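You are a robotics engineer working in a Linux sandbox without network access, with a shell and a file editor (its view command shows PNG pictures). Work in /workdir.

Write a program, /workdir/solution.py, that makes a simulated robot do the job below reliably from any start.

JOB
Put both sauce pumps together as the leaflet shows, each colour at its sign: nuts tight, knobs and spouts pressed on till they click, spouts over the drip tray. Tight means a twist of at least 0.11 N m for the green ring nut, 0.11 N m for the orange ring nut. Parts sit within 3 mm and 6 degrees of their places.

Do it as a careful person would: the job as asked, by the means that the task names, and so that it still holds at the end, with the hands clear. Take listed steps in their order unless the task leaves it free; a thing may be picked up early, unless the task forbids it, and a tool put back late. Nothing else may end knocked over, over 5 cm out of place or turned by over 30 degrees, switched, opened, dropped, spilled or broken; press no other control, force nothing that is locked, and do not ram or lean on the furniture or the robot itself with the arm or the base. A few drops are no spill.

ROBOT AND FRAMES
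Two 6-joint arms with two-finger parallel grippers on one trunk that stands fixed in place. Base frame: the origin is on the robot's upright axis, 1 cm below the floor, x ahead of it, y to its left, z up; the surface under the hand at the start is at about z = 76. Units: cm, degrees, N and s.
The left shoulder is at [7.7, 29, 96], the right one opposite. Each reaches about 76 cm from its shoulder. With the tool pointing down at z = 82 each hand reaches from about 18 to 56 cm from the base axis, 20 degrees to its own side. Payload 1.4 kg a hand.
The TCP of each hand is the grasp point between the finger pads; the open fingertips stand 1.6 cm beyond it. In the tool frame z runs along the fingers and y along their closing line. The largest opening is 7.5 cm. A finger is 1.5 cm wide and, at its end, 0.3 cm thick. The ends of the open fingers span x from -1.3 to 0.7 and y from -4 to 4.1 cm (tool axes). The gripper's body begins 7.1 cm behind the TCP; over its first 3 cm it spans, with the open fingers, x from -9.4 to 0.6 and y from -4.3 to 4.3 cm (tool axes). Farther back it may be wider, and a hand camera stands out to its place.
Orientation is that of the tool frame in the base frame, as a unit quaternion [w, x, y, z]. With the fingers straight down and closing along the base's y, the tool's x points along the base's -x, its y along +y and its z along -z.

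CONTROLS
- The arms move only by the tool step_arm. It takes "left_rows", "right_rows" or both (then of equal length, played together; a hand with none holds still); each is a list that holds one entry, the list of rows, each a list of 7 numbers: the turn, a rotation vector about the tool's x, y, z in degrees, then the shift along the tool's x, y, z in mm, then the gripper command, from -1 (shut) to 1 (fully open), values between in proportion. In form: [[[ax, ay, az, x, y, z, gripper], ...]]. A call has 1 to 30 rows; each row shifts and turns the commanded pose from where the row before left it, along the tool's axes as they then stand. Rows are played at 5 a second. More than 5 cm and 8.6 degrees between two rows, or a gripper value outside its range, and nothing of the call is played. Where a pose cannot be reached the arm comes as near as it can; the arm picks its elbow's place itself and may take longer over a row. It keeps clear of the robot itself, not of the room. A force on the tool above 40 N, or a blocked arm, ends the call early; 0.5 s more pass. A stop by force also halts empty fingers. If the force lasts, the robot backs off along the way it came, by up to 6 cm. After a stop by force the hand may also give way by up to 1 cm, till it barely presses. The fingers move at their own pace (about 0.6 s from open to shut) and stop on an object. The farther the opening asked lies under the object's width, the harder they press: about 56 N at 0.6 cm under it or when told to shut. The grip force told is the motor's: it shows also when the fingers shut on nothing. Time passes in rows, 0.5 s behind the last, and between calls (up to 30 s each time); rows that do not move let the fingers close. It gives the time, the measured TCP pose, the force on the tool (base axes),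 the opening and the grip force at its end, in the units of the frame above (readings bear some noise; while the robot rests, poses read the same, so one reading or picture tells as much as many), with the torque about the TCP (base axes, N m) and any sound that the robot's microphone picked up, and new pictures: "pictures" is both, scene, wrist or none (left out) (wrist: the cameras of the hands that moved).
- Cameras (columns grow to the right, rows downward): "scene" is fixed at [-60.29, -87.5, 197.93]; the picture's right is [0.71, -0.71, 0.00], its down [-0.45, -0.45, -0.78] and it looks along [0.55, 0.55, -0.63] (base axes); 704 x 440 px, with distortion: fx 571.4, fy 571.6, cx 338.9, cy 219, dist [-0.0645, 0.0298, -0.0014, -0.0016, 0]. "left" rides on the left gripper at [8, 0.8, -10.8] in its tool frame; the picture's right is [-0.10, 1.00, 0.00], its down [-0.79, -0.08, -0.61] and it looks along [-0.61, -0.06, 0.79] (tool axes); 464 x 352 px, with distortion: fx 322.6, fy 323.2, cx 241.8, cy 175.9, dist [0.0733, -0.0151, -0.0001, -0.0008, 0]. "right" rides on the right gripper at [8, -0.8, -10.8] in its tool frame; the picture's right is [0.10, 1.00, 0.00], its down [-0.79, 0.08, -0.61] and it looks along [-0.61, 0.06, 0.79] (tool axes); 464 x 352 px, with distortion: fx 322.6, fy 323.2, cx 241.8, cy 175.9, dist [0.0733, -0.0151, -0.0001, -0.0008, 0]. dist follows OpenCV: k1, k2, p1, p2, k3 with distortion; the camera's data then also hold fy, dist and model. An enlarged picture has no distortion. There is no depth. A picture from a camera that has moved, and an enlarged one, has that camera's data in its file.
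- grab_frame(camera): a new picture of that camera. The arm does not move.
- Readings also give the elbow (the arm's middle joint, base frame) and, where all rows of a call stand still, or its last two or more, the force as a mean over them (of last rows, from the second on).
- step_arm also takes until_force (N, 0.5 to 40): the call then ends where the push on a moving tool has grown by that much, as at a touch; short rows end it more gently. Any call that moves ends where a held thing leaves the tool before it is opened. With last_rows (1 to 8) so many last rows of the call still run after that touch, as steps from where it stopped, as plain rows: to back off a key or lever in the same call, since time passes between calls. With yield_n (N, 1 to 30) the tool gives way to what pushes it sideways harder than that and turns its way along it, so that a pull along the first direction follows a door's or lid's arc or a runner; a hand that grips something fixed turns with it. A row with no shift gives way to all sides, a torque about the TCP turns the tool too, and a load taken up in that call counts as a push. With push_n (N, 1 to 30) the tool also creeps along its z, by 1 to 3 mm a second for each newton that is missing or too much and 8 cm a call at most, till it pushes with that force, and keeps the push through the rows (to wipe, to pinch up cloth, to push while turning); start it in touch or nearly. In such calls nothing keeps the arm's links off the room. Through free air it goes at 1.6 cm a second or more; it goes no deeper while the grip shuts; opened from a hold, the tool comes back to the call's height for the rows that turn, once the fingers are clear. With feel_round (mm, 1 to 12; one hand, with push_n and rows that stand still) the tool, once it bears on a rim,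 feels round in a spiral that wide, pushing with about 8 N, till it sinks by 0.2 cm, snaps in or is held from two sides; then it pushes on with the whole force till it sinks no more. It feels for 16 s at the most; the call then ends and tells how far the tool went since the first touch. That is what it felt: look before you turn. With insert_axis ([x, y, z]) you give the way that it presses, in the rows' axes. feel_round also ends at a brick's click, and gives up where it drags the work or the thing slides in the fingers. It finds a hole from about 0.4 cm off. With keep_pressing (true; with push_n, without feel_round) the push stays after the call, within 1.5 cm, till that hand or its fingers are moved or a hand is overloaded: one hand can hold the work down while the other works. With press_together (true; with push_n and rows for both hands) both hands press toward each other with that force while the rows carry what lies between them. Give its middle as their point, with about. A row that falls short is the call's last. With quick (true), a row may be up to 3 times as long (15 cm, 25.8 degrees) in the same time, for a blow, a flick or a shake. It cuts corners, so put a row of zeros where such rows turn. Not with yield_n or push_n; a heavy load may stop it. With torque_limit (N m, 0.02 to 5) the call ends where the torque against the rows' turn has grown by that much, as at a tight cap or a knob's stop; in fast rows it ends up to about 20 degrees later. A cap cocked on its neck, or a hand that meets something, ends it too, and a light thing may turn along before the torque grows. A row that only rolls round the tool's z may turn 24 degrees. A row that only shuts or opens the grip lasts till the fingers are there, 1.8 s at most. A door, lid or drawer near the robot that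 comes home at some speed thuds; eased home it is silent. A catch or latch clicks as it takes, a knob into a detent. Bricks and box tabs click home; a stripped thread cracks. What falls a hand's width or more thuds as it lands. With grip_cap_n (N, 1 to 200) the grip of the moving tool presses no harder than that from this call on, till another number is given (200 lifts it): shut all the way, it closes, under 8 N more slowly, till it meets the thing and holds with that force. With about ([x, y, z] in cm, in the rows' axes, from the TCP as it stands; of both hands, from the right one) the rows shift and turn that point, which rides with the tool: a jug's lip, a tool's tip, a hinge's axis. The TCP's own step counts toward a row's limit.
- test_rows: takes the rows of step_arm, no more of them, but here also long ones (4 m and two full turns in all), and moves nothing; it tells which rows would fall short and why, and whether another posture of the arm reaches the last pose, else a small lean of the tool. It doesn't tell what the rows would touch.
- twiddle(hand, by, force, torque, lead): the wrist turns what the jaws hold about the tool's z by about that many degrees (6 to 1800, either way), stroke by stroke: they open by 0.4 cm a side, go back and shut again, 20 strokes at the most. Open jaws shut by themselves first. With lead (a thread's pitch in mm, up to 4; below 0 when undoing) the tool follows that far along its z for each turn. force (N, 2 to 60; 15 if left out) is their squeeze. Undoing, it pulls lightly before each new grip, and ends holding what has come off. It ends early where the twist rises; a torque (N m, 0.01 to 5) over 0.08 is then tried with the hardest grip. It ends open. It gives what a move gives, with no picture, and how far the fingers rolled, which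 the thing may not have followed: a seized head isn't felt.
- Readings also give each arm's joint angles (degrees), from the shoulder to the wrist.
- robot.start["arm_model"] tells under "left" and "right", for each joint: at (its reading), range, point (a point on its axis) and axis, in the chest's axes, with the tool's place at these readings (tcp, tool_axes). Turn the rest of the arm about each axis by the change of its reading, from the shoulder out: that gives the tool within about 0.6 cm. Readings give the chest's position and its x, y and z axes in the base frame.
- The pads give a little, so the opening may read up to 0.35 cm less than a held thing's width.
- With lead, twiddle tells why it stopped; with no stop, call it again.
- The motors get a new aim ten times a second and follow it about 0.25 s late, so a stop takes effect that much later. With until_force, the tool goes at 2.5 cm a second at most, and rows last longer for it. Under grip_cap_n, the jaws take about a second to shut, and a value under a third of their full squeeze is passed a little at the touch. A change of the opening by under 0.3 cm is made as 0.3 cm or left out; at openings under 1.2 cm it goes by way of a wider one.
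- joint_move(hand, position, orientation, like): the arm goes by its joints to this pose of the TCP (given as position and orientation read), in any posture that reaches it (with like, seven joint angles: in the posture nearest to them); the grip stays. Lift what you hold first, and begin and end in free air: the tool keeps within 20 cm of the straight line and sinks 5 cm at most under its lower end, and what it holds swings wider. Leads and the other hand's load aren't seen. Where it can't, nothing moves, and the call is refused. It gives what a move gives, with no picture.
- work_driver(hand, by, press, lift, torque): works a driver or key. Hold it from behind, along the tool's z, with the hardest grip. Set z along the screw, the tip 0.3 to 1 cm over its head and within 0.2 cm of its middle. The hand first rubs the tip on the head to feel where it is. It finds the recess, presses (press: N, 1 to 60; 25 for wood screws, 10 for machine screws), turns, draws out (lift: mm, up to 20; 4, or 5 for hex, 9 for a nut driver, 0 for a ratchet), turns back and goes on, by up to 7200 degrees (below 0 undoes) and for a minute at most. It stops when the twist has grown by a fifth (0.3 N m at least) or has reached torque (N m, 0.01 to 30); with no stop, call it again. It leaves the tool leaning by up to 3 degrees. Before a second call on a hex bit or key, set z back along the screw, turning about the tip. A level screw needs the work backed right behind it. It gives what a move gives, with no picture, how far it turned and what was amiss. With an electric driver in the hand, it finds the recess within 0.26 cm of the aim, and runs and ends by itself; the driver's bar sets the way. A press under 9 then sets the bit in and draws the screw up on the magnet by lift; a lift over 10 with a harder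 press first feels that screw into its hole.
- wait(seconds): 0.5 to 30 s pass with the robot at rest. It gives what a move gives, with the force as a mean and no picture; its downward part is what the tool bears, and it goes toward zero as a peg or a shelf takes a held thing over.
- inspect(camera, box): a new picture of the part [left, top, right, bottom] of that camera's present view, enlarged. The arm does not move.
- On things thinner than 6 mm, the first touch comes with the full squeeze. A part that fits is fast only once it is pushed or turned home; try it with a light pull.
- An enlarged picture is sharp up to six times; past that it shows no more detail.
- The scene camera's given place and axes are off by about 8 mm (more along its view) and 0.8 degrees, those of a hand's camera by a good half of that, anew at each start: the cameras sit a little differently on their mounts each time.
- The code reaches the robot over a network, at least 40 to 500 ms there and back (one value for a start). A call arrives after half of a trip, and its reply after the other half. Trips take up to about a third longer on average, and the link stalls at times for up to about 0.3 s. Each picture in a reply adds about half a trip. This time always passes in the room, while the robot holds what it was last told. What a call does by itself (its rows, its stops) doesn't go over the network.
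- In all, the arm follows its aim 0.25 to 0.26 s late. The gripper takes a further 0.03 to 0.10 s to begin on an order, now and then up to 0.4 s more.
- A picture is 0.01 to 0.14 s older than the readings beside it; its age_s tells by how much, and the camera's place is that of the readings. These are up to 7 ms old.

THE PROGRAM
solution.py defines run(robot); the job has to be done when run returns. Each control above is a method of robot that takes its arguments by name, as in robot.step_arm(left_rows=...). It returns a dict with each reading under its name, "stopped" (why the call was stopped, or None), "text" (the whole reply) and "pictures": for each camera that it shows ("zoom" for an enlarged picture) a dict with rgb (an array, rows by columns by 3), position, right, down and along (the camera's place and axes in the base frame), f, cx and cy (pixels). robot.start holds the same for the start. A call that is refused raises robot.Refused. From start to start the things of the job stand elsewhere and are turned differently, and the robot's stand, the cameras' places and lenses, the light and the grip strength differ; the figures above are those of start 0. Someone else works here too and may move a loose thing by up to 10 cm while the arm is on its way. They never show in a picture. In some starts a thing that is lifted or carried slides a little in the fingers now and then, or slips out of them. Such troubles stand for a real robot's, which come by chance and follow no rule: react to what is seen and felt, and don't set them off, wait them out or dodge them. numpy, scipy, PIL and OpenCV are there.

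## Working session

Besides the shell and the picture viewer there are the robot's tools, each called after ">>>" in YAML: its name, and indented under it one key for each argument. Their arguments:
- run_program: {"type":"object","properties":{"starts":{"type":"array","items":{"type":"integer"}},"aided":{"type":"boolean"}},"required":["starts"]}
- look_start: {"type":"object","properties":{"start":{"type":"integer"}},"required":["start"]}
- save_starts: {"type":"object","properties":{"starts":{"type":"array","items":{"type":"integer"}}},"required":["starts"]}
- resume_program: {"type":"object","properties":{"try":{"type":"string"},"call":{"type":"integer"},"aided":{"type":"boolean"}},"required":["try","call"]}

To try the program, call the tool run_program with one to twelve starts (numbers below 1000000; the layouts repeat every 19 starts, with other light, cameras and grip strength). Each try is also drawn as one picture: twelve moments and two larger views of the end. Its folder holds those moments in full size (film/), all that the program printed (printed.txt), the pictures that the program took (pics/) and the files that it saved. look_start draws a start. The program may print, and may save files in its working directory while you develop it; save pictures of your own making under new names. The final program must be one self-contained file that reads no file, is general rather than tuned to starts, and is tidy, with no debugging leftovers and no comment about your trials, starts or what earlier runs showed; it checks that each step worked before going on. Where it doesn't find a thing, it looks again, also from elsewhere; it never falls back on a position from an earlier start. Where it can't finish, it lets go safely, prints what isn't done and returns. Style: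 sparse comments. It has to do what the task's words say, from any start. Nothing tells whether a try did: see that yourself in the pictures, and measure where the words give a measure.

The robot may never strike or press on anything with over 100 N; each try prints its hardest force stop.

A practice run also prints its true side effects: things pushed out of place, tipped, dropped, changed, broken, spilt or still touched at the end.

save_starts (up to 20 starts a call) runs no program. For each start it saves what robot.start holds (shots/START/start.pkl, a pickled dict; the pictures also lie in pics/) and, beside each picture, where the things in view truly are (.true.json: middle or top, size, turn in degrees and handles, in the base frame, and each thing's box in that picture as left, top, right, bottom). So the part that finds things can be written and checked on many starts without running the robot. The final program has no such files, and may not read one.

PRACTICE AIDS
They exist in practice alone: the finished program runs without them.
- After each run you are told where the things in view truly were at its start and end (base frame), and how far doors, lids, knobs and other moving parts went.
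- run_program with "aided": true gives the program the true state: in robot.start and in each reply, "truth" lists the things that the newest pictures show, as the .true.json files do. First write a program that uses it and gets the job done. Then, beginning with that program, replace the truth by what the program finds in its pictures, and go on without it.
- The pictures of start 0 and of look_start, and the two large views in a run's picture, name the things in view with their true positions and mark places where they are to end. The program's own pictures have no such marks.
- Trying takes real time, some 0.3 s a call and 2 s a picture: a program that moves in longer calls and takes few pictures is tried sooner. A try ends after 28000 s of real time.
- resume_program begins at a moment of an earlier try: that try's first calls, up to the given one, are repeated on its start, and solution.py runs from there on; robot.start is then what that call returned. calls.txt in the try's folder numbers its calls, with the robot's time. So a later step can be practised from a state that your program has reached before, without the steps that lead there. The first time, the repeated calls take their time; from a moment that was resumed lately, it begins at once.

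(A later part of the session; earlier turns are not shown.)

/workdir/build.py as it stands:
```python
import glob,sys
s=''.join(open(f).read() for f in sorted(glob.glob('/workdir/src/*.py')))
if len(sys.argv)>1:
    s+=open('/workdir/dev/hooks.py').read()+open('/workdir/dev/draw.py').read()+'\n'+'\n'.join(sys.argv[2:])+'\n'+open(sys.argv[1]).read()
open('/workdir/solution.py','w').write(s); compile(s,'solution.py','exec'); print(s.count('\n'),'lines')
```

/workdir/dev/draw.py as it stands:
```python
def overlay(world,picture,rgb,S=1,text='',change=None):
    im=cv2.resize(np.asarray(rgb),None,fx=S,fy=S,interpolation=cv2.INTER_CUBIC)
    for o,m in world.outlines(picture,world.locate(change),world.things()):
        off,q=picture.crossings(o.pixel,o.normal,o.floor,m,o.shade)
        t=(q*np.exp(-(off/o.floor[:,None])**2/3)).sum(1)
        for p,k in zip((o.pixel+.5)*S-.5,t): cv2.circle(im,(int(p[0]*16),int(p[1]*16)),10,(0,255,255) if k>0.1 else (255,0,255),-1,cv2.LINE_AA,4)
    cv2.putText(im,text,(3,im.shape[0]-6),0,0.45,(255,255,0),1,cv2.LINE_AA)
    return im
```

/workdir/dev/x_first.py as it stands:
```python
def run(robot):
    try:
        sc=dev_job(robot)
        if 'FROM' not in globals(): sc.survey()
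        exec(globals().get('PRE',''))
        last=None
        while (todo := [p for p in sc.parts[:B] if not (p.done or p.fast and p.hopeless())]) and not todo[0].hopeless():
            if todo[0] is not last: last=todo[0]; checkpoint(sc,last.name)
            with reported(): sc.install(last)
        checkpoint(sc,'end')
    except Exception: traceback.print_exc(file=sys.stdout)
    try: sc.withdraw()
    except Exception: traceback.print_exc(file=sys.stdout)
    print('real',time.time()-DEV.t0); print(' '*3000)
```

>>> run_program:
  starts: [16,17,18,44]

```text
start 16: the program ran to its end; ended at 2232 s after 1060 calls; force stops 0; side effects: none; picture: runs/058_start16/film.png
truly, at the start (base frame, cm): sauce station middle [53.8, -4.6, 77.3], turned -96.0 degrees; sauce jar middle [65.1, 11.9, 79.7], turned -96.0 degrees; green jar lid middle [66.2, 22.4, 76.9], turned -96.0 degrees; green pump barrel middle [49.5, 9.9, 80.3], turned 69.0 degrees; valve ball middle [44.5, 10.2, 76.3], turned 70.0 degrees; pump spring middle [44.6, 17.2, 77.5], turned -96.0 degrees; green piston middle [53.7, 18.0, 79.7], turned -96.0 degrees; portion collar middle [45.2, 22.6, 76.3], turned -96.0 degrees; sauce jar middle [61.3, -23.3, 79.7], turned -96.0 degrees; orange jar lid middle [60.2, -33.7, 76.9], turned -96.0 degrees; orange pump barrel middle [45.9, -20.0, 80.3], turned -68.0 degrees; valve ball middle [40.7, -18.5, 76.3], turned -96.0 degrees; pump spring middle [40.1, -24.0, 77.5], turned -96.0 degrees; orange piston middle [48.8, -26.7, 79.7], turned -96.0 degrees; portion collar middle [39.5, -29.5, 76.3], turned -96.0 degrees; green pump knob middle [50.8, 23.5, 76.7], turned -96.0 degrees
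truly, at the end (base frame, cm): sauce station middle [53.8, -4.6, 77.3], turned -96.0 degrees; sauce jar middle [57.7, -0.3, 80.0], turned -97.0 degrees; green jar lid middle [57.8, -0.2, 85.0], turned -96.0 degrees; green pump barrel middle [60.0, -0.4, 82.1], turned 83.0 degrees; pump spring middle [60.1, -0.4, 81.6], turned -114.0 degrees; green piston middle [60.0, -0.4, 87.8], turned -114.0 degrees; portion collar middle [60.0, -0.4, 88.3], turned -112.0 degrees; sauce jar middle [56.7, -9.7, 80.0], turned -97.0 degrees; orange jar lid middle [56.6, -9.7, 85.0], turned -97.0 degrees; orange pump barrel middle [58.8, -9.9, 82.1], turned -98.0 degrees; orange piston middle [58.9, -9.8, 87.8], turned -78.0 degrees; portion collar middle [58.8, -9.9, 88.3], turned -67.0 degrees; green ring nut middle [60.0, -0.4, 86.6], turned -151.0 degrees; green pump knob middle [60.0, -0.4, 92.1], turned -112.0 degrees; green spout middle [51.3, 0.5, 88.3], turned -97.0 degrees; orange ring nut middle [58.8, -9.9, 86.6], turned -71.0 degrees
Trouble: the right arm fell short.
Both pumps are put together.

start 17: the program ran to its end; ended at 2420 s after 1084 calls; force stops 0; side effects: none; picture: runs/058_start17/film.png
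truly, at the start (base frame, cm): sauce station middle [45.7, 7.3, 76.8], turned -84.0 degrees; sauce jar middle [56.5, 25.8, 79.2], turned -60.0 degrees; green jar lid middle [53.0, 37.2, 76.4], turned -83.0 degrees; green pump barrel middle [42.7, 23.3, 79.8], turned -83.0 degrees; valve ball middle [32.5, 19.6, 75.8], turned -30.0 degrees; pump spring middle [33.1, 27.1, 77.0], turned -83.0 degrees; green piston middle [41.8, 30.0, 79.2], turned -83.0 degrees; portion collar middle [32.4, 32.6, 75.8], turned -83.0 degrees; sauce jar middle [58.0, -8.8, 79.2], turned 91.0 degrees; orange jar lid middle [58.0, -19.8, 76.4], turned -84.0 degrees; orange pump barrel middle [46.9, -5.6, 79.8], turned -84.0 degrees; valve ball middle [34.8, -11.2, 75.8], turned -87.0 degrees; pump spring middle [36.4, -14.4, 77.0], turned -84.0 degrees; orange piston middle [45.5, -15.3, 79.2], turned -84.0 degrees; portion collar middle [36.9, -19.9, 75.8], turned -84.0 degrees; green ring nut middle [31.7, 38.5, 75.8], turned -83.0 degrees
truly, at the end (base frame, cm): sauce station middle [45.7, 7.3, 76.8], turned -84.0 degrees; sauce jar middle [48.6, 12.5, 79.5], turned -85.0 degrees; green jar lid middle [48.6, 12.5, 84.5], turned -85.0 degrees; green pump barrel middle [50.8, 12.7, 81.6], turned -87.0 degrees; valve ball middle [50.8, 12.7, 78.1], turned -163.0 degrees; pump spring middle [50.9, 12.7, 81.1], turned 130.0 degrees; green piston middle [50.9, 12.7, 87.3], turned -99.0 degrees; portion collar middle [50.8, 12.8, 87.8], turned -117.0 degrees; sauce jar middle [49.6, 2.9, 79.5], turned 95.0 degrees; orange jar lid middle [49.5, 2.8, 84.5], turned -85.0 degrees; orange pump barrel middle [51.7, 3.1, 81.6], turned -86.0 degrees; valve ball middle [51.7, 3.2, 78.1],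 turned 163.0 degrees; pump spring middle [51.7, 3.2, 81.1], turned -89.0 degrees; orange piston middle [51.7, 3.1, 87.3], turned -70.0 degrees; portion collar middle [51.7, 3.1, 87.8], turned -36.0 degrees; green ring nut middle [50.8, 12.7, 86.1], turned -134.0 degrees
Trouble: the orange ball was not where it had been.
Trouble: the orange spring was not where it had been.
Trouble: the left arm fell short.
Trouble: the green spring was not where it had been.
Trouble: the green spring has not sunk into its barrel.
Trouble: the orange knob was not where it had been.
Both pumps are put together.

start 18: the program ran to its end; ended at 1988 s after 930 calls; force stops 0; side effects: none; picture: runs/058_start18/film.png
truly, at the start (base frame, cm): sauce station middle [54.3, 1.8, 77.5], turned -95.0 degrees; sauce jar middle [67.4, 18.1, 80.0], turned -96.0 degrees; green jar lid middle [68.5, 28.5, 77.1], turned -96.0 degrees; green pump barrel middle [55.3, 17.3, 80.6], turned -96.0 degrees; valve ball middle [41.6, 4.6, 76.0], turned 97.0 degrees; pump spring middle [46.8, 23.2, 77.7], turned -96.0 degrees; green piston middle [56.0, 24.1, 80.0], turned -96.0 degrees; sauce jar middle [60.8, -16.6, 80.0], turned -93.0 degrees; orange jar lid middle [60.2, -27.1, 77.1], turned -93.0 degrees; orange pump barrel middle [48.9, -13.9, 80.6], turned -93.0 degrees; valve ball middle [44.4, -14.1, 76.5], turned -160.0 degrees; pump spring middle [39.7, -18.4, 77.7], turned -93.0 degrees; orange piston middle [48.5, -20.7, 80.0], turned -93.0 degrees; portion collar middle [39.3, -23.9, 76.5], turned -93.0 degrees; green ring nut middle [48.0, 34.6, 76.6], turned -96.0 degrees; green pump knob middle [53.0, 29.6, 76.9], turned -96.0 degrees
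truly, at the end (base frame, cm): sauce station middle [54.3, 1.8, 77.5], turned -95.0 degrees; sauce jar middle [58.1, 6.3, 80.3], turned -96.0 degrees; green jar lid middle [58.2, 6.3, 85.2], turned -96.0 degrees; green pump barrel middle [60.4, 6.0, 82.4], turned -96.0 degrees; pump spring middle [60.3, 6.1, 81.8], turned -94.0 degrees; green piston middle [60.3, 6.1, 88.1], turned -92.0 degrees; portion collar middle [60.4, 6.1, 88.5], turned -96.0 degrees; sauce jar middle [57.3, -3.3, 80.3], turned -96.0 degrees; orange jar lid middle [57.2, -3.2, 85.2], turned -96.0 degrees; orange pump barrel middle [59.4, -3.5, 82.4], turned -97.0 degrees; orange piston middle [59.4, -3.5, 88.1], turned -84.0 degrees; portion collar middle [59.4, -3.5, 88.5], turned -87.0 degrees; green ring nut middle [60.4, 6.0, 86.9], turned -124.0 degrees; green pump knob middle [60.3, 6.1, 92.3], turned -112.0 degrees; green spout middle [51.7, 7.0, 88.5], turned -96.0 degrees; orange ring nut middle [59.4, -3.5, 86.9], turned -67.0 degrees
Trouble: stopped in row 2 (right hand): the held thing left the tool; the commanded pose is now the measured one.
Both pumps are put together.

start 44: the program ran to its end; ended at 1662 s after 840 calls; force stops 0; side effects: none; picture: runs/058_start44/film.png
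truly, at the start (base frame, cm): sauce station middle [47.3, -6.0, 76.5], turned -97.0 degrees; sauce jar middle [58.8, 10.4, 78.9], turned -97.0 degrees; green pump barrel middle [46.7, 9.8, 79.5], turned -97.0 degrees; valve ball middle [35.0, -3.1, 75.0], turned 137.0 degrees; pump spring middle [38.3, 15.9, 76.7], turned -97.0 degrees; green piston middle [47.5, 16.6, 78.9], turned -97.0 degrees; portion collar middle [39.0, 21.3, 75.5], turned -97.0 degrees; sauce jar middle [54.6, -24.7, 78.9], turned -97.0 degrees; orange jar lid middle [53.4, -35.2, 76.1], turned -97.0 degrees; orange pump barrel middle [43.0, -21.3, 79.5], turned -97.0 degrees; valve ball middle [37.0, -21.8, 75.5], turned -66.0 degrees; pump spring middle [33.4, -25.2, 76.7], turned -97.0 degrees; orange piston middle [42.2, -28.1, 78.9], turned -97.0 degrees; portion collar middle [32.8, -30.7, 75.5], turned -97.0 degrees; green ring nut middle [39.7, 27.3, 75.5], turned -97.0 degrees; green pump knob middle [44.6, 22.2, 75.9], turned -97.0 degrees
truly, at the end (base frame, cm): sauce station middle [47.3, -6.0, 76.5], turned -97.0 degrees; sauce jar middle [51.3, -1.7, 79.2], turned -97.0 degrees; green jar lid middle [51.3, -1.7, 84.2], turned -98.0 degrees; green pump barrel middle [53.5, -2.0, 81.3], turned -100.0 degrees; pump spring middle [53.5, -1.9, 80.8], turned -110.0 degrees; green piston middle [53.5, -1.9, 87.0], turned -117.0 degrees; portion collar middle [53.5, -2.0, 87.5], turned -107.0 degrees; sauce jar middle [50.2, -11.2, 79.2], turned -97.0 degrees; orange jar lid middle [50.2, -11.2, 84.2], turned -98.0 degrees; orange pump barrel middle [52.4, -11.4, 81.3], turned -100.0 degrees; orange piston middle [52.4, -11.5, 87.0], turned -67.0 degrees; portion collar middle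 [52.5, -11.5, 87.5], turned -47.0 degrees; green ring nut middle [53.5, -2.0, 85.8], turned -131.0 degrees; green pump knob middle [53.5, -1.9, 91.3], turned -129.0 degrees; green spout middle [44.9, -0.7, 87.5], turned -98.0 degrees; orange ring nut middle [52.4, -11.4, 85.8], turned -41.0 degrees
Trouble: the orange lid was not where it had been.
Both pumps are put together.
```

```bash
cd /workdir && ls runs/058_start17 && ls runs/058_start17/pics | wc -l && head -30 runs/058_start17/calls.txt && grep -n -i "short\|reach" runs/058_start1[67]/calls.txt | head -20; cat see.py
```

```text
calls.txt
film
film.png
pics
printed.txt
solution.py
702
1 2.1 s step_arm
2 4.2 s step_arm
3 6.8 s step_arm
4 7.0 s inspect
5 11.2 s step_arm
6 11.5 s inspect
7 17.4 s step_arm
8 17.6 s inspect
9 20.9 s step_arm
10 21.2 s inspect
11 24.5 s step_arm
12 24.8 s inspect
13 28.1 s step_arm
14 28.3 s inspect
15 31.8 s step_arm
16 32.1 s inspect
17 36.5 s step_arm
18 39.3 s step_arm
19 39.6 s inspect
20 43.4 s step_arm
21 43.6 s inspect
22 50.3 s step_arm
23 50.6 s inspect
24 53.9 s step_arm
25 54.2 s inspect
26 57.3 s step_arm
27 57.5 s inspect
28 61.0 s step_arm
29 61.3 s inspect
30 64.9 s step_arm
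# python3 see.py COLS SCALE run:ids ...   (id with r suffix = raw picture)
import sys,pickle,cv2,numpy as np,glob
from PIL import Image
ims=[]
for a in sys.argv[3:]:
    run,ids=a.split(':'); run=run.replace('s','_start')
    for i in ids.split(','):
        f=f'/workdir/runs/{run}/looks/{int(i.rstrip("r")):04d}'
        if not glob.glob(f+'.*'): print('no',f); continue
        im=cv2.imdecode(pickle.load(open(f+'.pkl','rb'))['rgb'],1) if i.endswith('r') or not glob.glob(f+'.jpg') else np.array(Image.open(f+'.jpg'))
        im=cv2.resize(im,None,fx=float(sys.argv[2]),fy=float(sys.argv[2]),interpolation=cv2.INTER_AREA if float(sys.argv[2])<1 else cv2.INTER_CUBIC)
        cv2.putText(im,f'{run[4:]} {i}',(3,12),0,0.4,(255,255,0),1,cv2.LINE_AA); ims.append(im)
cols=int(sys.argv[1]); H,W=ims[0].shape[:2]; m=np.zeros((H*((len(ims)+cols-1)//cols),W*cols,3),np.uint8)
for k,i in enumerate(ims): m[k//cols*H:k//cols*H+H,k%cols*W:k%cols*W+W]=i
Image.fromarray(m).save('/tmp/m.png')
```

View /workdir/runs/058_start17/film.png

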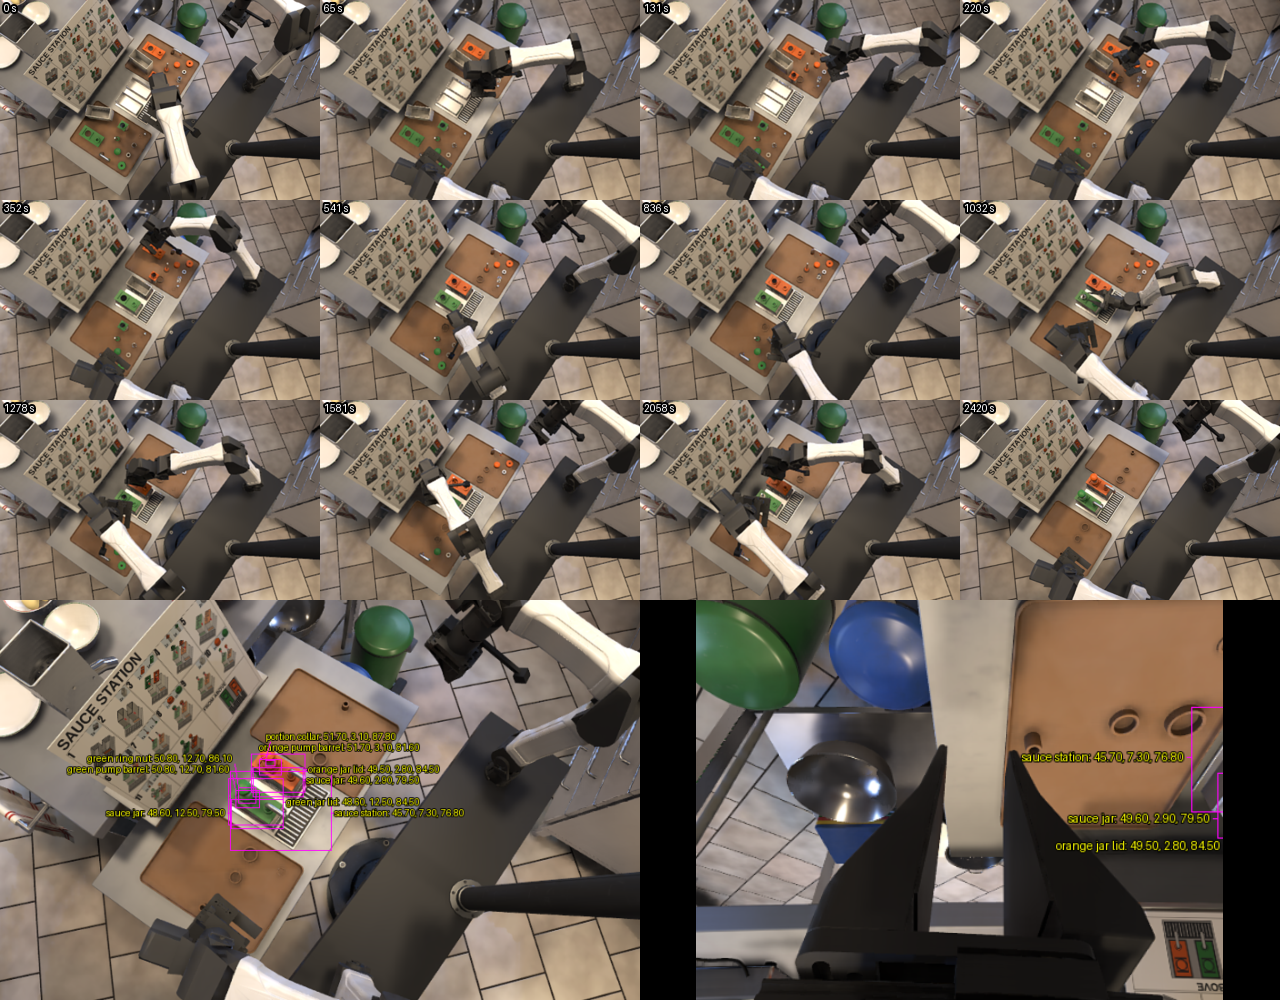

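```bash
cd /workdir && ls runs/058_start17/pics | head -8; ls runs/058_start17/pics | tail -4; cat runs/058_start17/pics/$(ls runs/058_start17/pics | grep json | tail -1)
cat > pv.py <<'E'
# python3 pv.py COLS SCALE run:a-b[:step] ... ; numbers are picture indices (negative from end)
import sys,glob,cv2,numpy as np
ims=[]
for a in sys.argv[3:]:
    run,rng=a.split(':',1); d='/workdir/runs/'+run.replace('s','_start')
    fs=sorted(glob.glob(d+'/pics/*zoom*.png'),key=lambda f:int(f.split('/')[-1].split('_')[0]))
    calls=[l.split() for l in open(d+'/calls.txt') if 'inspect' in l]
    ids=[]
    for r in rng.split(','): ids+=list(range(len(fs))[slice(*[int(x) if x else None for x in r.split(':')])]) if ':' in r else [int(r)%len(fs)]
    for i in ids:
        s=float(sys.argv[2]); im=cv2.resize(cv2.imread(fs[i]),None,fx=s,fy=s,interpolation=cv2.INTER_AREA if s<1 else cv2.INTER_CUBIC)
        cv2.putText(im,f'{run[3:]} #{i} c{calls[i][0]} {float(calls[i][1]):.0f}s',(2,10),0,0.35,(0,255,255),1,cv2.LINE_AA); ims.append(im)
cols=int(sys.argv[1]); H,W=np.max([i.shape[:2] for i in ims],0); m=np.zeros((H*((len(ims)+cols-1)//cols),W*cols,3),np.uint8)
for k,i in enumerate(ims): m[k//cols*H:k//cols*H+i.shape[0],k%cols*W:k%cols*W+i.shape[1]]=i
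cv2.imwrite('/tmp/m.png',m); print(m.shape)
E
python3 pv.py 4 0.7 058s16:-2: 058s17:-2: 058s18:-2: 058s44:-2:
```

```text
000_left.json
000_left.png
000_right.json
000_right.png
000_scene.json
000_scene.png
005_zoom.json
005_zoom.png
994_zoom.json
994_zoom.png
998_zoom.json
998_zoom.png
{"position": [26.84, 34.65, 89.83], "right": [0.0165, 0.9979, 0.0624], "down": [0.5801, -0.0604, 0.8123], "along": [0.8143, 0.0228, -0.5799], "f": 571.9, "cx": 247.6, "cy": 307.5, "age_s": 0.025}(496, 1300, 3)
```

View /tmp/m.png

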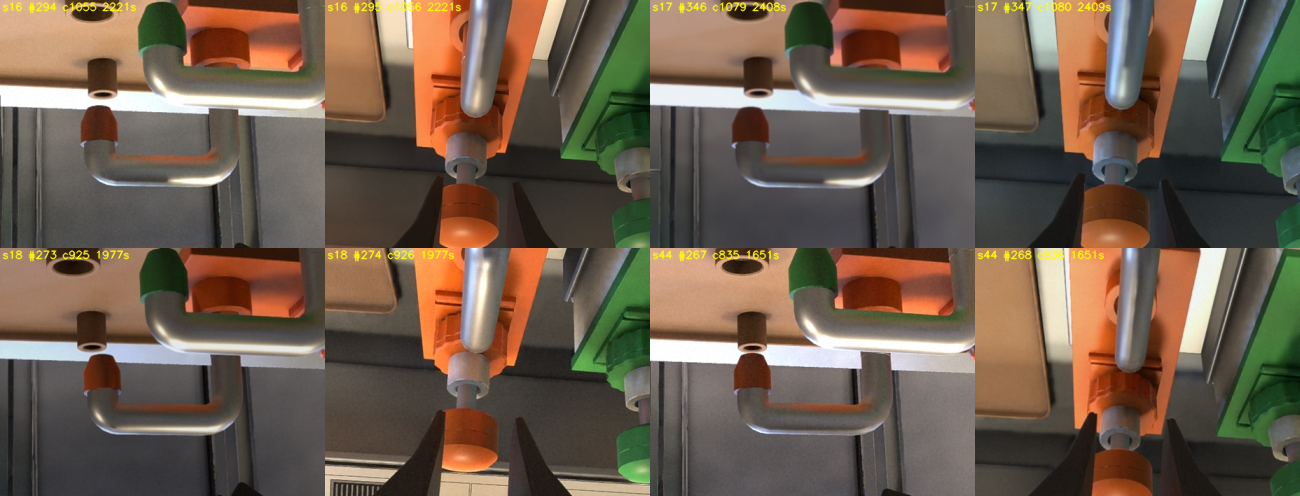

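```bash
cd /workdir && grep inspect runs/058_start17/calls.txt | awk '{print NR-1, $1, $2}' | awk '$3>520 && $3<1290' | awk '{printf "%s:%s:%d ", $1,$2,$3}'; python3 pv.py 8 0.4 058s17:125:197
```

```text
105:253:530 106:256:537 107:264:558 108:265:559 109:266:559 110:269:571 111:270:571 112:274:579 113:275:580 114:279:597 115:281:601 116:283:605 117:285:609 118:286:611 119:288:614 120:289:615 121:299:634 122:301:638 123:303:642 124:304:644 125:306:647 126:307:648 127:312:663 128:314:667 129:324:691 130:325:692 131:326:692 132:328:700 133:329:701 134:333:709 135:334:710 136:337:719 137:339:723 138:346:741 139:347:742 140:348:742 141:351:755 142:352:756 143:360:779 144:367:797 145:369:801 146:371:804 147:372:806 148:373:807 149:375:810 150:376:811 151:378:815 152:379:816 153:381:820 154:382:820 155:384:824 156:385:825 157:386:826 158:387:826 159:389:831 160:390:831 161:392:836 162:393:837 163:395:840 164:396:841 165:398:844 166:399:846 167:400:848 168:402:853 169:403:853 170:419:873 171:422:880 172:428:900 173:429:901 174:430:901 175:433:913 176:434:913 177:439:932 178:440:933 179:444:948 180:445:948 181:453:968 182:454:969 183:462:986 184:463:987 185:472:1008 186:473:1009 187:482:1031 188:483:1032 189:488:1047 190:490:1051 191:498:1070 192:499:1071 193:500:1071 194:505:1091 195:506:1092 196:511:1112 197:512:1113 198:522:1144 199:523:1144 200:526:1154 201:528:1158 202:535:1176 203:536:1177 204:537:1177 205:541:1193 206:542:1194 207:551:1226 208:552:1226 209:557:1245 210:558:1246 211:560:1255 212:561:1255 213:568:1274 214:569:1274 215:575:1287 216:576:1287 (1278, 1488, 3)
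```

View /tmp/m.png

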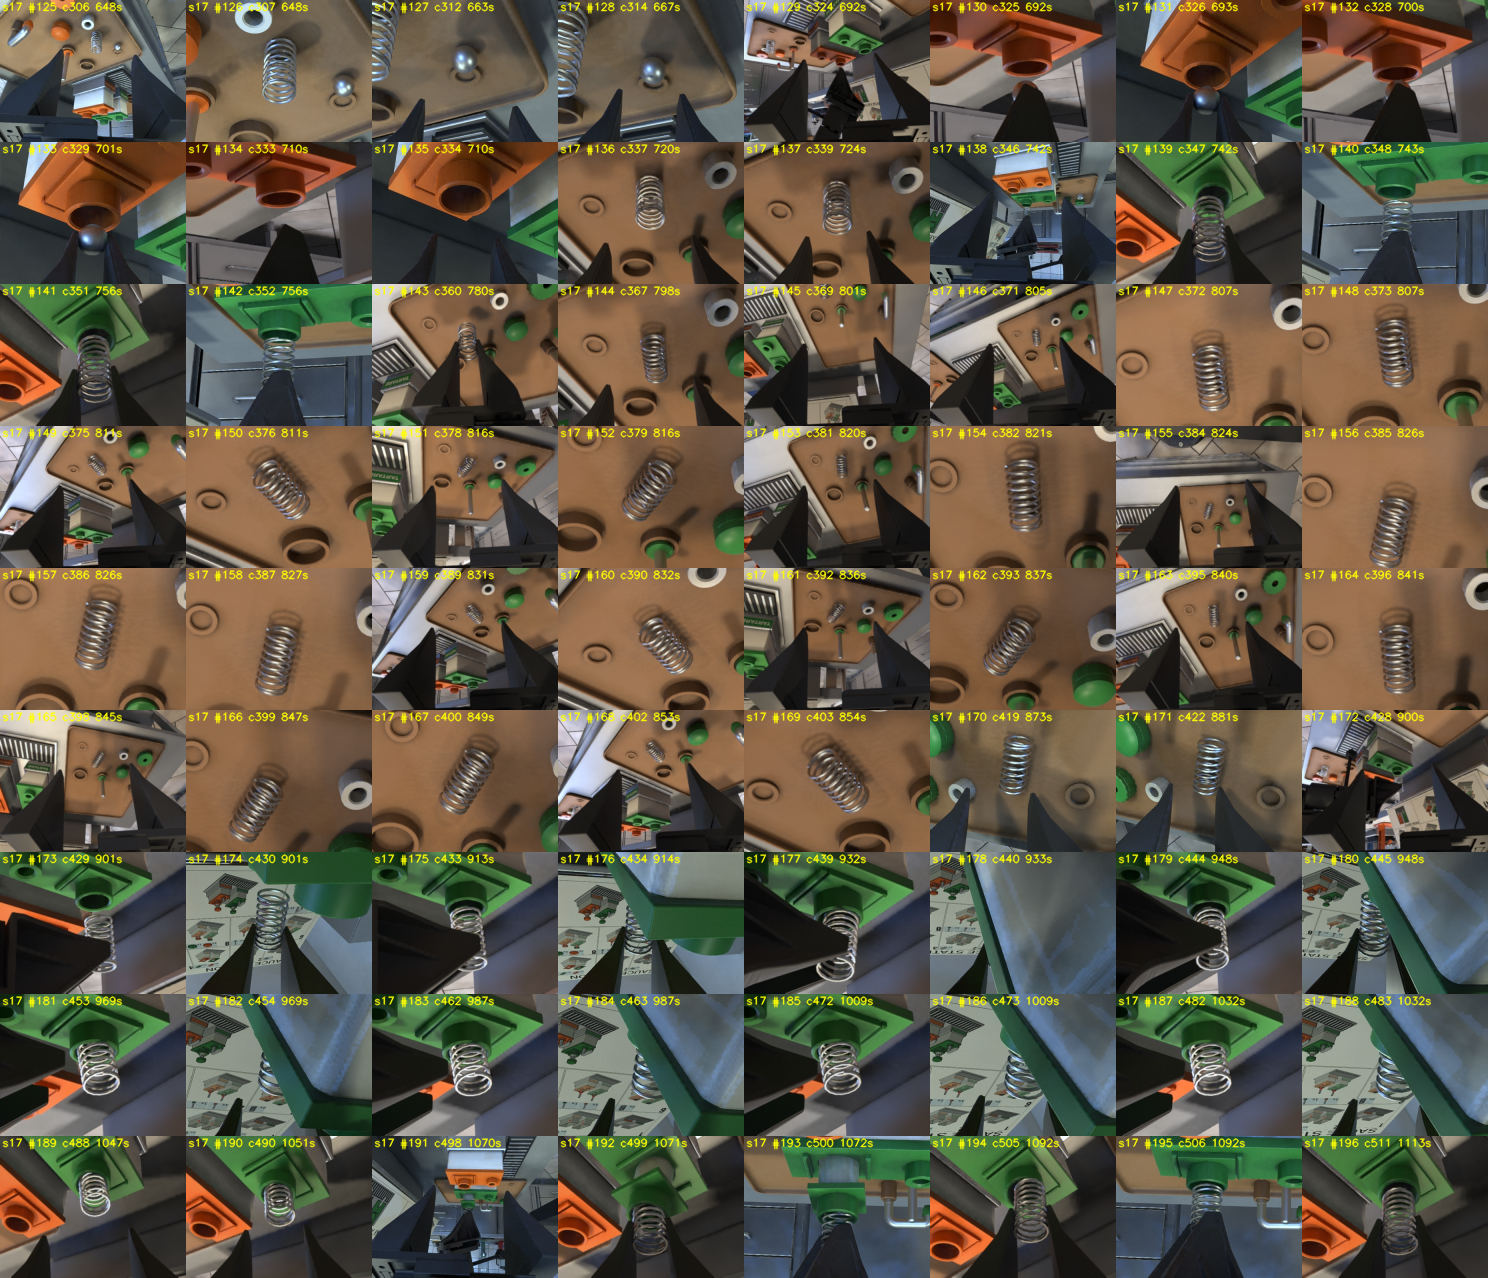

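```bash
cd /workdir && sed -n 340,368p runs/058_start17/calls.txt | tr '\n' ';'; echo; grep -h -i -B3 -A1 "out of reach" runs/0[345]*/printed.txt | cut -c1-420 | tail -40
```

```text
340 727.1 s step_arm;341 729.9 s step_arm;342 731.9 s step_arm;343 736.2 s step_arm;344 737.2 s step_arm;345 741.4 s step_arm;346 741.6 s inspect;347 742.3 s inspect;348 742.7 s inspect;349 751.9 s step_arm;350 755.3 s step_arm;351 755.6 s inspect;352 756.0 s inspect;353 765.0 s step_arm;354 766.0 s step_arm;355 768.2 s step_arm;356 769.2 s step_arm;357 773.4 s step_arm;358 776.7 s step_arm;359 779.2 s step_arm;360 779.5 s inspect;361 786.4 s step_arm;362 789.6 s step_arm;363 791.2 s step_arm;364 792.5 s step_arm;365 796.4 s step_arm;366 797.5 s step_arm;367 797.8 s inspect;368 800.9 s step_arm;
   look 695 r x1.8 rfing:80 rfing:79 otray:83 ocoll:76 oknob:77 ospou:56
  sees[695] orange collar True 0.76 [ 23.23 -28.26  74.85] yaw 0.1 tilt 0.7
   [696] step_arm: None ["right hand out of reach, approached as far as the arm can: row 5 (row 5: the arm would meet the robot's body; short by 0.5 cm and 1.0 degrees)"]
Trouble: the right arm fell short.
--
  to_seat[499] green ball right cost 108 lean 50 pad [-0.02  0.09  1.17] goal [43.95 23.52 87.05] yaw -57.1 tilt 0.1
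  travel[500] left to [ 28.    43.15 102.  ] err [-0.25 -0.08  0.1 ] q [29. -4.  8. 76. -8. 31.]
   [501] test_rows: None ['every row is in reach']
   [502] step_arm: None ["right hand out of reach, approached as far as the arm can: row 27 (row 27: the arm would meet the robot's body; short by 1.7 cm and 3.0 degrees)"]
Trouble: the right arm fell short.
--
  to_seat[643] green ball right cost 107 lean 50 pad [-0.02  0.09  1.17] goal [43.95 23.57 87.03] yaw -57.2 tilt 0.1
  travel[644] left to [ 28.    43.17 102.  ] err [-0.09 -0.16  0.2 ] q [29. -4.  8. 76. -8. 31.]
   [645] test_rows: None ['every row is in reach']
   [646] step_arm: None ["right hand out of reach, approached as far as the arm can: row 27 (row 27: the arm would meet the robot's body; short by 0.6 cm and 1.0 degrees)"]
Trouble: the right arm fell short.
--
  grip[540] left (5.15,) width 5.11 F [-6.7 -2.3  7.6] grip 0.1
  move[541] left err [-1.01  0.94 -5.02] F [ 0.8 -1.2 -2.1] M [-0.08 -0.09 -0.07]
  likeliest[543] green nut score 0.25 proof 0.19 station 0.23
   [544] step_arm: None ['left hand out of reach, approached as far as the arm can: row 1 (row 1: joint 4 at its end (1 is at the shoulder); short by 0.9 cm and 1.0 degrees)']
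Trouble: the left arm fell short.
--
   look 397 l x1.6 lfing:75 lfing:72 stat:79 gtray:80 glid:80 gbarr:68 gpist:78 otray:43 ojar:37 olid:84 obarr:56
   look 398 r x2.9 gtray:79 gjar:43 glid:82 gbarr:76 gpist:66 gspou:52 obarr:51
  sight[398] green piston 0.67 off [-0.96 -0.39  3.61] yaw -0.1 tilt 0.9 pad [-0.04  0.02  7.77] lean 18.8
   [402] step_arm: None ["left hand out of reach, approached as far as the arm can: row 2 (row 2: the arm can't take that pose from this posture; short by 1.9 cm and 3.0 degrees)"]
Trouble: the left arm fell short.
--
   look 416 l x1.6 lfing:72 lfing:77 stat:75 gtray:77 glid:64 gbarr:58 gpist:64 otray:48 ojar:46 olid:84 obarr:57
   look 417 r x3.0 gtray:80 gjar:42 glid:82 gbarr:81 gpist:66 gspou:57
  sight[417] green piston 0.60 off [-0.3  -0.18  3.61] yaw 0.1 tilt 0.4 pad [-0.13  0.02  7.81] lean 19.5
   [418] step_arm: None ["left hand out of reach, approached as far as the arm can: row 1 (row 1: the arm can't take that pose from this posture; short by 1.9 cm and 1.0 degrees)"]
Trouble: the left arm fell short.
--
   look 432 l x1.5 lfing:73 lfing:74 stat:64 gtray:73 glid:65 gbarr:53 gpist:60 otray:57 ojar:54 olid:82 obarr:57
   look 433 r x2.8 rfing:67 gtray:76 gjar:57 glid:84 gbarr:84 gpist:72 obarr:65
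  sight[433] green piston 0.61 off [ 0.14 -0.07  4.3 ] yaw -0.4 tilt 0.7 pad [-0.18  0.03  7.84] lean 19.9
   [436] step_arm: None ["left hand out of reach, approached as far as the arm can: row 1 (row 1: the arm can't take that pose from this posture; short by 1.1 cm and 0.0 degrees)"]
Trouble: the left arm fell short.
```

```bash
cd /workdir && python3 pv.py 3 1 058s17:137,139:144
```

```text
(708, 1392, 3)
```

View /tmp/m.png

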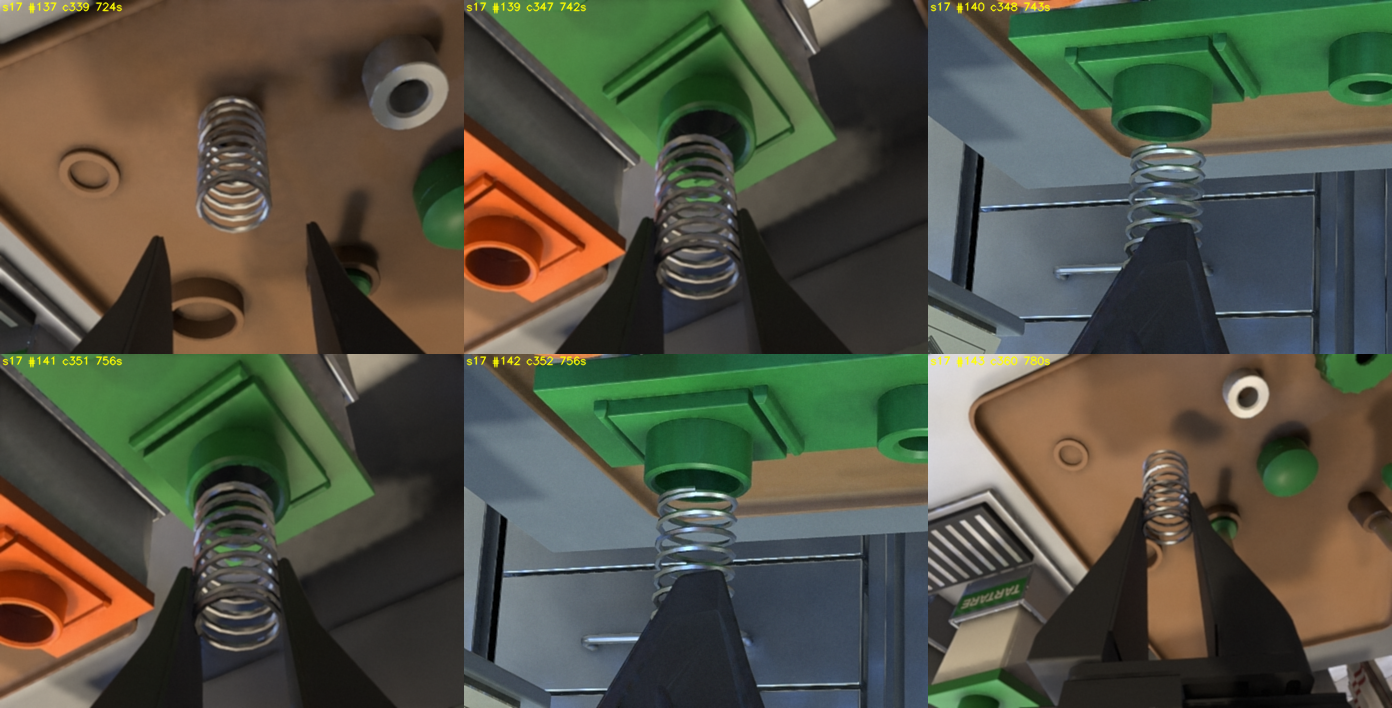

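```bash
cd /workdir && python3 build.py dev/x_first.py 'A,B=0,20' && cat sm.sh
```

```text
2312 lines
date
for d in runs/$1_start*; do echo "--- $d"; grep -E "^==|Trouble|to_stop|Error|heard|^real|Not done|Both pumps|step_arm" $d/printed.txt | awk '/^==/{h=$0; if($2=="end")print; next} {if(h)print h; h=""; print}' | cut -c1-${2:-170}; done
```

>>> run_program:
  starts: [16,17,48,49]

```text
start 16: the program ran to its end; ended at 2009 s after 983 calls; force stops 0; side effects: none; picture: runs/059_start16/film.png
truly, at the start (base frame, cm): sauce station middle [53.8, -4.6, 77.3], turned -96.0 degrees; sauce jar middle [65.1, 11.9, 79.7], turned -96.0 degrees; green jar lid middle [66.2, 22.4, 76.9], turned -96.0 degrees; green pump barrel middle [49.5, 9.9, 80.3], turned 69.0 degrees; valve ball middle [44.5, 10.2, 76.3], turned 70.0 degrees; pump spring middle [44.6, 17.2, 77.5], turned -96.0 degrees; green piston middle [53.7, 18.0, 79.7], turned -96.0 degrees; portion collar middle [45.2, 22.6, 76.3], turned -96.0 degrees; sauce jar middle [61.3, -23.3, 79.7], turned -96.0 degrees; orange jar lid middle [60.2, -33.7, 76.9], turned -96.0 degrees; orange pump barrel middle [45.9, -20.0, 80.3], turned -68.0 degrees; valve ball middle [40.7, -18.5, 76.3], turned -96.0 degrees; pump spring middle [40.1, -24.0, 77.5], turned -96.0 degrees; orange piston middle [48.8, -26.7, 79.7], turned -96.0 degrees; portion collar middle [39.5, -29.5, 76.3], turned -96.0 degrees; green pump knob middle [50.8, 23.5, 76.7], turned -96.0 degrees
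truly, at the end (base frame, cm): sauce station middle [53.8, -4.6, 77.3], turned -96.0 degrees; sauce jar middle [57.7, -0.3, 80.0], turned -97.0 degrees; green jar lid middle [57.8, -0.2, 85.0], turned -97.0 degrees; green pump barrel middle [60.0, -0.4, 82.1], turned 82.0 degrees; pump spring middle [60.0, -0.4, 81.6], turned -97.0 degrees; green piston middle [59.9, -0.4, 87.8], turned -154.0 degrees; portion collar middle [60.0, -0.4, 88.3], turned -97.0 degrees; sauce jar middle [56.6, -9.8, 80.0], turned -97.0 degrees; orange jar lid middle [56.5, -9.8, 85.0], turned -97.0 degrees; orange pump barrel middle [58.7, -10.0, 82.1], turned -98.0 degrees; orange piston middle [58.8, -10.0, 87.8], turned -70.0 degrees; portion collar middle [58.8, -10.0, 88.3], turned -90.0 degrees; green ring nut middle [60.0, -0.4, 86.6], turned -127.0 degrees; green pump knob middle [59.9, -0.4, 92.1], turned -113.0 degrees; green spout middle [51.2, 0.5, 88.3], turned -97.0 degrees; orange ring nut middle [58.7, -10.0, 86.6], turned -67.0 degrees

start 17: the program ran to its end; ended at 1942 s after 867 calls; force stops 0; side effects: none; picture: runs/059_start17/film.png
truly, at the start (base frame, cm): sauce station middle [45.7, 7.3, 76.8], turned -84.0 degrees; sauce jar middle [56.5, 25.8, 79.2], turned -60.0 degrees; green jar lid middle [53.0, 37.2, 76.4], turned -83.0 degrees; green pump barrel middle [42.7, 23.3, 79.8], turned -83.0 degrees; valve ball middle [32.5, 19.6, 75.8], turned -30.0 degrees; pump spring middle [33.1, 27.1, 77.0], turned -83.0 degrees; green piston middle [41.8, 30.0, 79.2], turned -83.0 degrees; portion collar middle [32.4, 32.6, 75.8], turned -83.0 degrees; sauce jar middle [58.0, -8.8, 79.2], turned 91.0 degrees; orange jar lid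 middle [58.0, -19.8, 76.4], turned -84.0 degrees; orange pump barrel middle [46.9, -5.6, 79.8], turned -84.0 degrees; valve ball middle [34.8, -11.2, 75.8], turned -87.0 degrees; pump spring middle [36.4, -14.4, 77.0], turned -84.0 degrees; orange piston middle [45.5, -15.3, 79.2], turned -84.0 degrees; portion collar middle [36.9, -19.9, 75.8], turned -84.0 degrees; green ring nut middle [31.7, 38.5, 75.8], turned -83.0 degrees
truly, at the end (base frame, cm): sauce station middle [45.7, 7.3, 76.8], turned -84.0 degrees; sauce jar middle [48.7, 12.5, 79.5], turned -85.0 degrees; green jar lid middle [48.7, 12.5, 84.5], turned -86.0 degrees; green pump barrel middle [50.9, 12.6, 81.6], turned -87.0 degrees; valve ball middle [50.8, 12.6, 78.1], turned -154.0 degrees; pump spring middle [50.8, 12.6, 81.1], turned -122.0 degrees; green piston middle [50.9, 12.7, 87.3], turned -121.0 degrees; portion collar middle [50.9, 12.6, 87.8], turned -117.0 degrees; sauce jar middle [49.6, 2.9, 79.5], turned 95.0 degrees; orange jar lid middle [49.7, 3.0, 84.5], turned -85.0 degrees; orange pump barrel middle [51.9, 3.2, 81.6], turned -87.0 degrees; valve ball middle [51.9, 3.2, 78.1], turned -24.0 degrees; pump spring middle [51.9, 3.3, 81.1], turned -103.0 degrees; orange piston middle [51.9, 3.3, 87.3], turned -76.0 degrees; portion collar middle [51.9, 3.3, 87.8], turned -68.0 degrees; green ring nut middle [50.9, 12.6, 86.1], turned -132.0 degrees

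start 48: the program ran to its end; ended at 1849 s after 906 calls; force stops 0; side effects: none; picture: runs/059_start48/film.png
truly, at the start (base frame, cm): sauce station middle [41.8, 2.2, 77.7], turned -84.0 degrees; sauce jar middle [51.3, 21.1, 80.1], turned -83.0 degrees; green jar lid middle [50.0, 31.5, 77.3], turned -83.0 degrees; green pump barrel middle [39.7, 17.6, 80.7], turned -83.0 degrees; valve ball middle [33.3, 16.9, 76.7], turned 174.0 degrees; pump spring middle [30.1, 21.4, 77.9], turned -83.0 degrees; green piston middle [38.8, 24.3, 80.1], turned -83.0 degrees; portion collar middle [29.4, 26.9, 76.7], turned -83.0 degrees; sauce jar middle [52.1, -14.2, 80.1], turned -117.0 degrees; orange jar lid middle [54.3, -24.8, 77.3], turned -84.0 degrees; orange pump barrel middle [41.0, -13.7, 80.7], turned -84.0 degrees; valve ball middle [34.7, -11.3, 76.7], turned -9.0 degrees; pump spring middle [32.6, -19.6, 77.9], turned -84.0 degrees; orange piston middle [41.8, -20.4, 80.1], turned -84.0 degrees; portion collar middle [33.2, -25.1, 76.7], turned -84.0 degrees; green ring nut middle [28.7, 32.8, 76.7], turned -83.0 degrees
truly, at the end (base frame, cm): sauce station middle [41.8, 2.2, 77.7], turned -84.0 degrees; sauce jar middle [44.7, 7.4, 80.4], turned -85.0 degrees; green jar lid middle [44.7, 7.4, 85.4], turned -85.0 degrees; green pump barrel middle [46.9, 7.6, 82.5], turned -87.0 degrees; valve ball middle [46.9, 7.6, 79.0], turned -157.0 degrees; pump spring middle [47.0, 7.6, 82.0], turned -88.0 degrees; green piston middle [47.0, 7.6, 88.2], turned -100.0 degrees; portion collar middle [46.9, 7.6, 88.7], turned -72.0 degrees; sauce jar middle [45.8, -2.2, 80.4], turned -84.0 degrees; orange jar lid middle [45.8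, -2.1, 85.4], turned -84.0 degrees; orange pump barrel middle [47.9, -1.8, 82.5], turned -86.0 degrees; valve ball middle [47.8, -1.9, 79.0], turned -76.0 degrees; pump spring middle [47.9, -1.8, 82.0], turned -62.0 degrees; orange piston middle [47.9, -1.8, 88.2], turned -116.0 degrees; portion collar middle [47.8, -1.8, 88.7], turned -72.0 degrees; green ring nut middle [46.9, 7.6, 87.0], turned -162.0 degrees

start 49: the program ran to its end; ended at 2177 s after 945 calls; force stops 0; side effects: none; picture: runs/059_start49/film.png
truly, at the start (base frame, cm): sauce station middle [50.4, 6.1, 77.2], turned -93.0 degrees; sauce jar middle [61.4, 23.2, 79.6], turned -93.0 degrees; green jar lid middle [62.0, 33.7, 76.8], turned -93.0 degrees; green pump barrel middle [45.5, 22.4, 80.2], turned -101.0 degrees; valve ball middle [36.6, 11.7, 75.7], turned -16.0 degrees; pump spring middle [40.6, 27.3, 77.4], turned -93.0 degrees; green piston middle [49.7, 28.7, 79.6], turned -93.0 degrees; portion collar middle [40.9, 32.8, 76.2], turned -93.0 degrees; sauce jar middle [56.7, -11.9, 79.6], turned -94.0 degrees; orange jar lid middle [56.1, -22.3, 76.8], turned -94.0 degrees; orange pump barrel middle [44.9, -9.1, 80.2], turned -94.0 degrees; valve ball middle [35.9, -8.1, 76.2], turned -94.0 degrees; pump spring middle [35.6, -13.5, 77.4], turned -94.0 degrees; orange piston middle [44.4, -15.9, 79.6], turned -94.0 degrees; portion collar middle [35.2, -19.0, 76.2], turned -94.0 degrees; green ring nut middle [41.2, 38.8, 76.2], turned -93.0 degrees
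truly, at the end (base frame, cm): sauce station middle [50.4, 6.1, 77.2], turned -93.0 degrees; sauce jar middle [54.0, 10.8, 79.9], turned -93.0 degrees; green jar lid middle [54.1, 10.7, 84.9], turned -94.0 degrees; green pump barrel middle [56.3, 10.5, 82.0], turned -95.0 degrees; valve ball middle [56.3, 10.6, 78.5], turned 1.0 degrees; pump spring middle [56.4, 10.6, 81.5], turned -110.0 degrees; green piston middle [56.4, 10.6, 87.7], turned -109.0 degrees; portion collar middle [56.3, 10.5, 88.2], turned -127.0 degrees; sauce jar middle [53.6, 1.2, 79.9], turned -93.0 degrees; orange jar lid middle [53.5, 1.2, 84.9], turned -93.0 degrees; orange pump barrel middle [55.8, 1.0, 82.0], turned -93.0 degrees; valve ball middle [55.7, 1.1, 78.5], turned -64.0 degrees; orange piston middle [55.8, 1.1, 87.7], turned -97.0 degrees; portion collar middle [55.8, 1.1, 88.2], turned -79.0 degrees; green ring nut middle [56.3, 10.5, 86.6], turned -126.0 degrees; green pump knob middle [56.4, 10.6, 92.0], turned -124.0 degrees
```

```bash
cd /workdir && ./sm.sh 059 230 | grep -v snap
```

```text
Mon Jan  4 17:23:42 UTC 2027
--- runs/059_start16
== orange jar @call 90 t=168 real=160
Trouble: the orange jar was not where it had been.
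== orange ball @call 270 t=543 real=593
   [294] step_arm: None ['heard: thud']
== green nut @call 410 t=857 real=977
   [502] step_arm: None ["left hand out of reach, approached as far as the arm can: row 1 (row 1: the arm can't take that pose from this posture; short by 0.0 cm and 3.0 degrees)"]
   [522] step_arm: None ["left hand out of reach, approached as far as the arm can: row 1 (row 1: the arm can't take that pose from this posture; short by 0.0 cm and 3.0 degrees)"]
== green knob @call 825 t=1677 real=2437
== orange knob @call 869 t=1762 real=2590
== green spout @call 905 t=1834 real=2733
== orange spout @call 942 t=1918 real=2896
== end @call 979 t=1998 real=3019
== end @call 979 t=1998 real=3019
real 3025.9952228069305
--- runs/059_start17
== green ball @call 255 t=527 real=553
   [276] step_arm: None ['heard: thud']
== orange spring @call 335 t=736 real=789
Trouble: the orange collar was not where it had been.
== green knob @call 722 t=1614 real=2135
== orange knob @call 759 t=1692 real=2312
== green spout @call 792 t=1762 real=2448
== orange spout @call 826 t=1845 real=2574
== end @call 863 t=1930 real=2717
== end @call 863 t=1930 real=2717
real 2724.047045946121
--- runs/059_start48
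== green lid @call 114 t=211 real=207
Trouble: the left hand met something at the green lid.
== orange nut @call 544 t=1128 real=1449
Trouble: the orange nut is not in the right hand.
   [603] step_arm: None ['right hand out of reach, approached as far as the arm can: row 6 (row 6: joint 4 at its end (1 is at the shoulder); short by 0.7 cm and 0.0 degrees)']
Trouble: the right arm fell short.
   [605] step_arm: None ['right hand out of reach, approached as far as the arm can: row 7 (row 7: joint 4 at its end (1 is at the shoulder); short by 0.8 cm and 0.0 degrees)']
Trouble: the right arm fell short.
   [607] step_arm: None ['right hand out of reach, approached as far as the arm can: row 7 (row 7: joint 4 at its end (1 is at the shoulder); short by 0.7 cm and 0.0 degrees)']
Trouble: the right arm fell short.
   [610] step_arm: None ['right hand out of reach, approached as far as the arm can: row 2 (row 2: joint 4 at its end (1 is at the shoulder); short by 1.4 cm and 1.0 degrees)']
Trouble: the right arm fell short.
== green knob @call 746 t=1553 real=2196
== orange knob @call 781 t=1611 real=2351
Trouble: the orange knob was not where it had been.
== green spout @call 831 t=1693 real=2478
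== orange spout @call 863 t=1762 real=2589
== end @call 902 t=1839 real=2724
== end @call 902 t=1839 real=2724
real 2731.211593389511
--- runs/059_start49
== green lid @call 115 t=246 real=237
Trouble: the green lid was not where it had been.
== green barrel @call 185 t=390 real=385
Trouble: the left hand missed the green barrel.
== orange ball @call 296 t=660 real=692
   [319] step_arm: None ['heard: thud']
== green knob @call 782 t=1793 real=2485
== orange knob @call 823 t=1883 real=2680
== green spout @call 859 t=1964 real=2836
== orange spout @call 897 t=2061 real=2982
== end @call 941 t=2165 real=3159
== end @call 941 t=2165 real=3159
real 3166.649964570999
```

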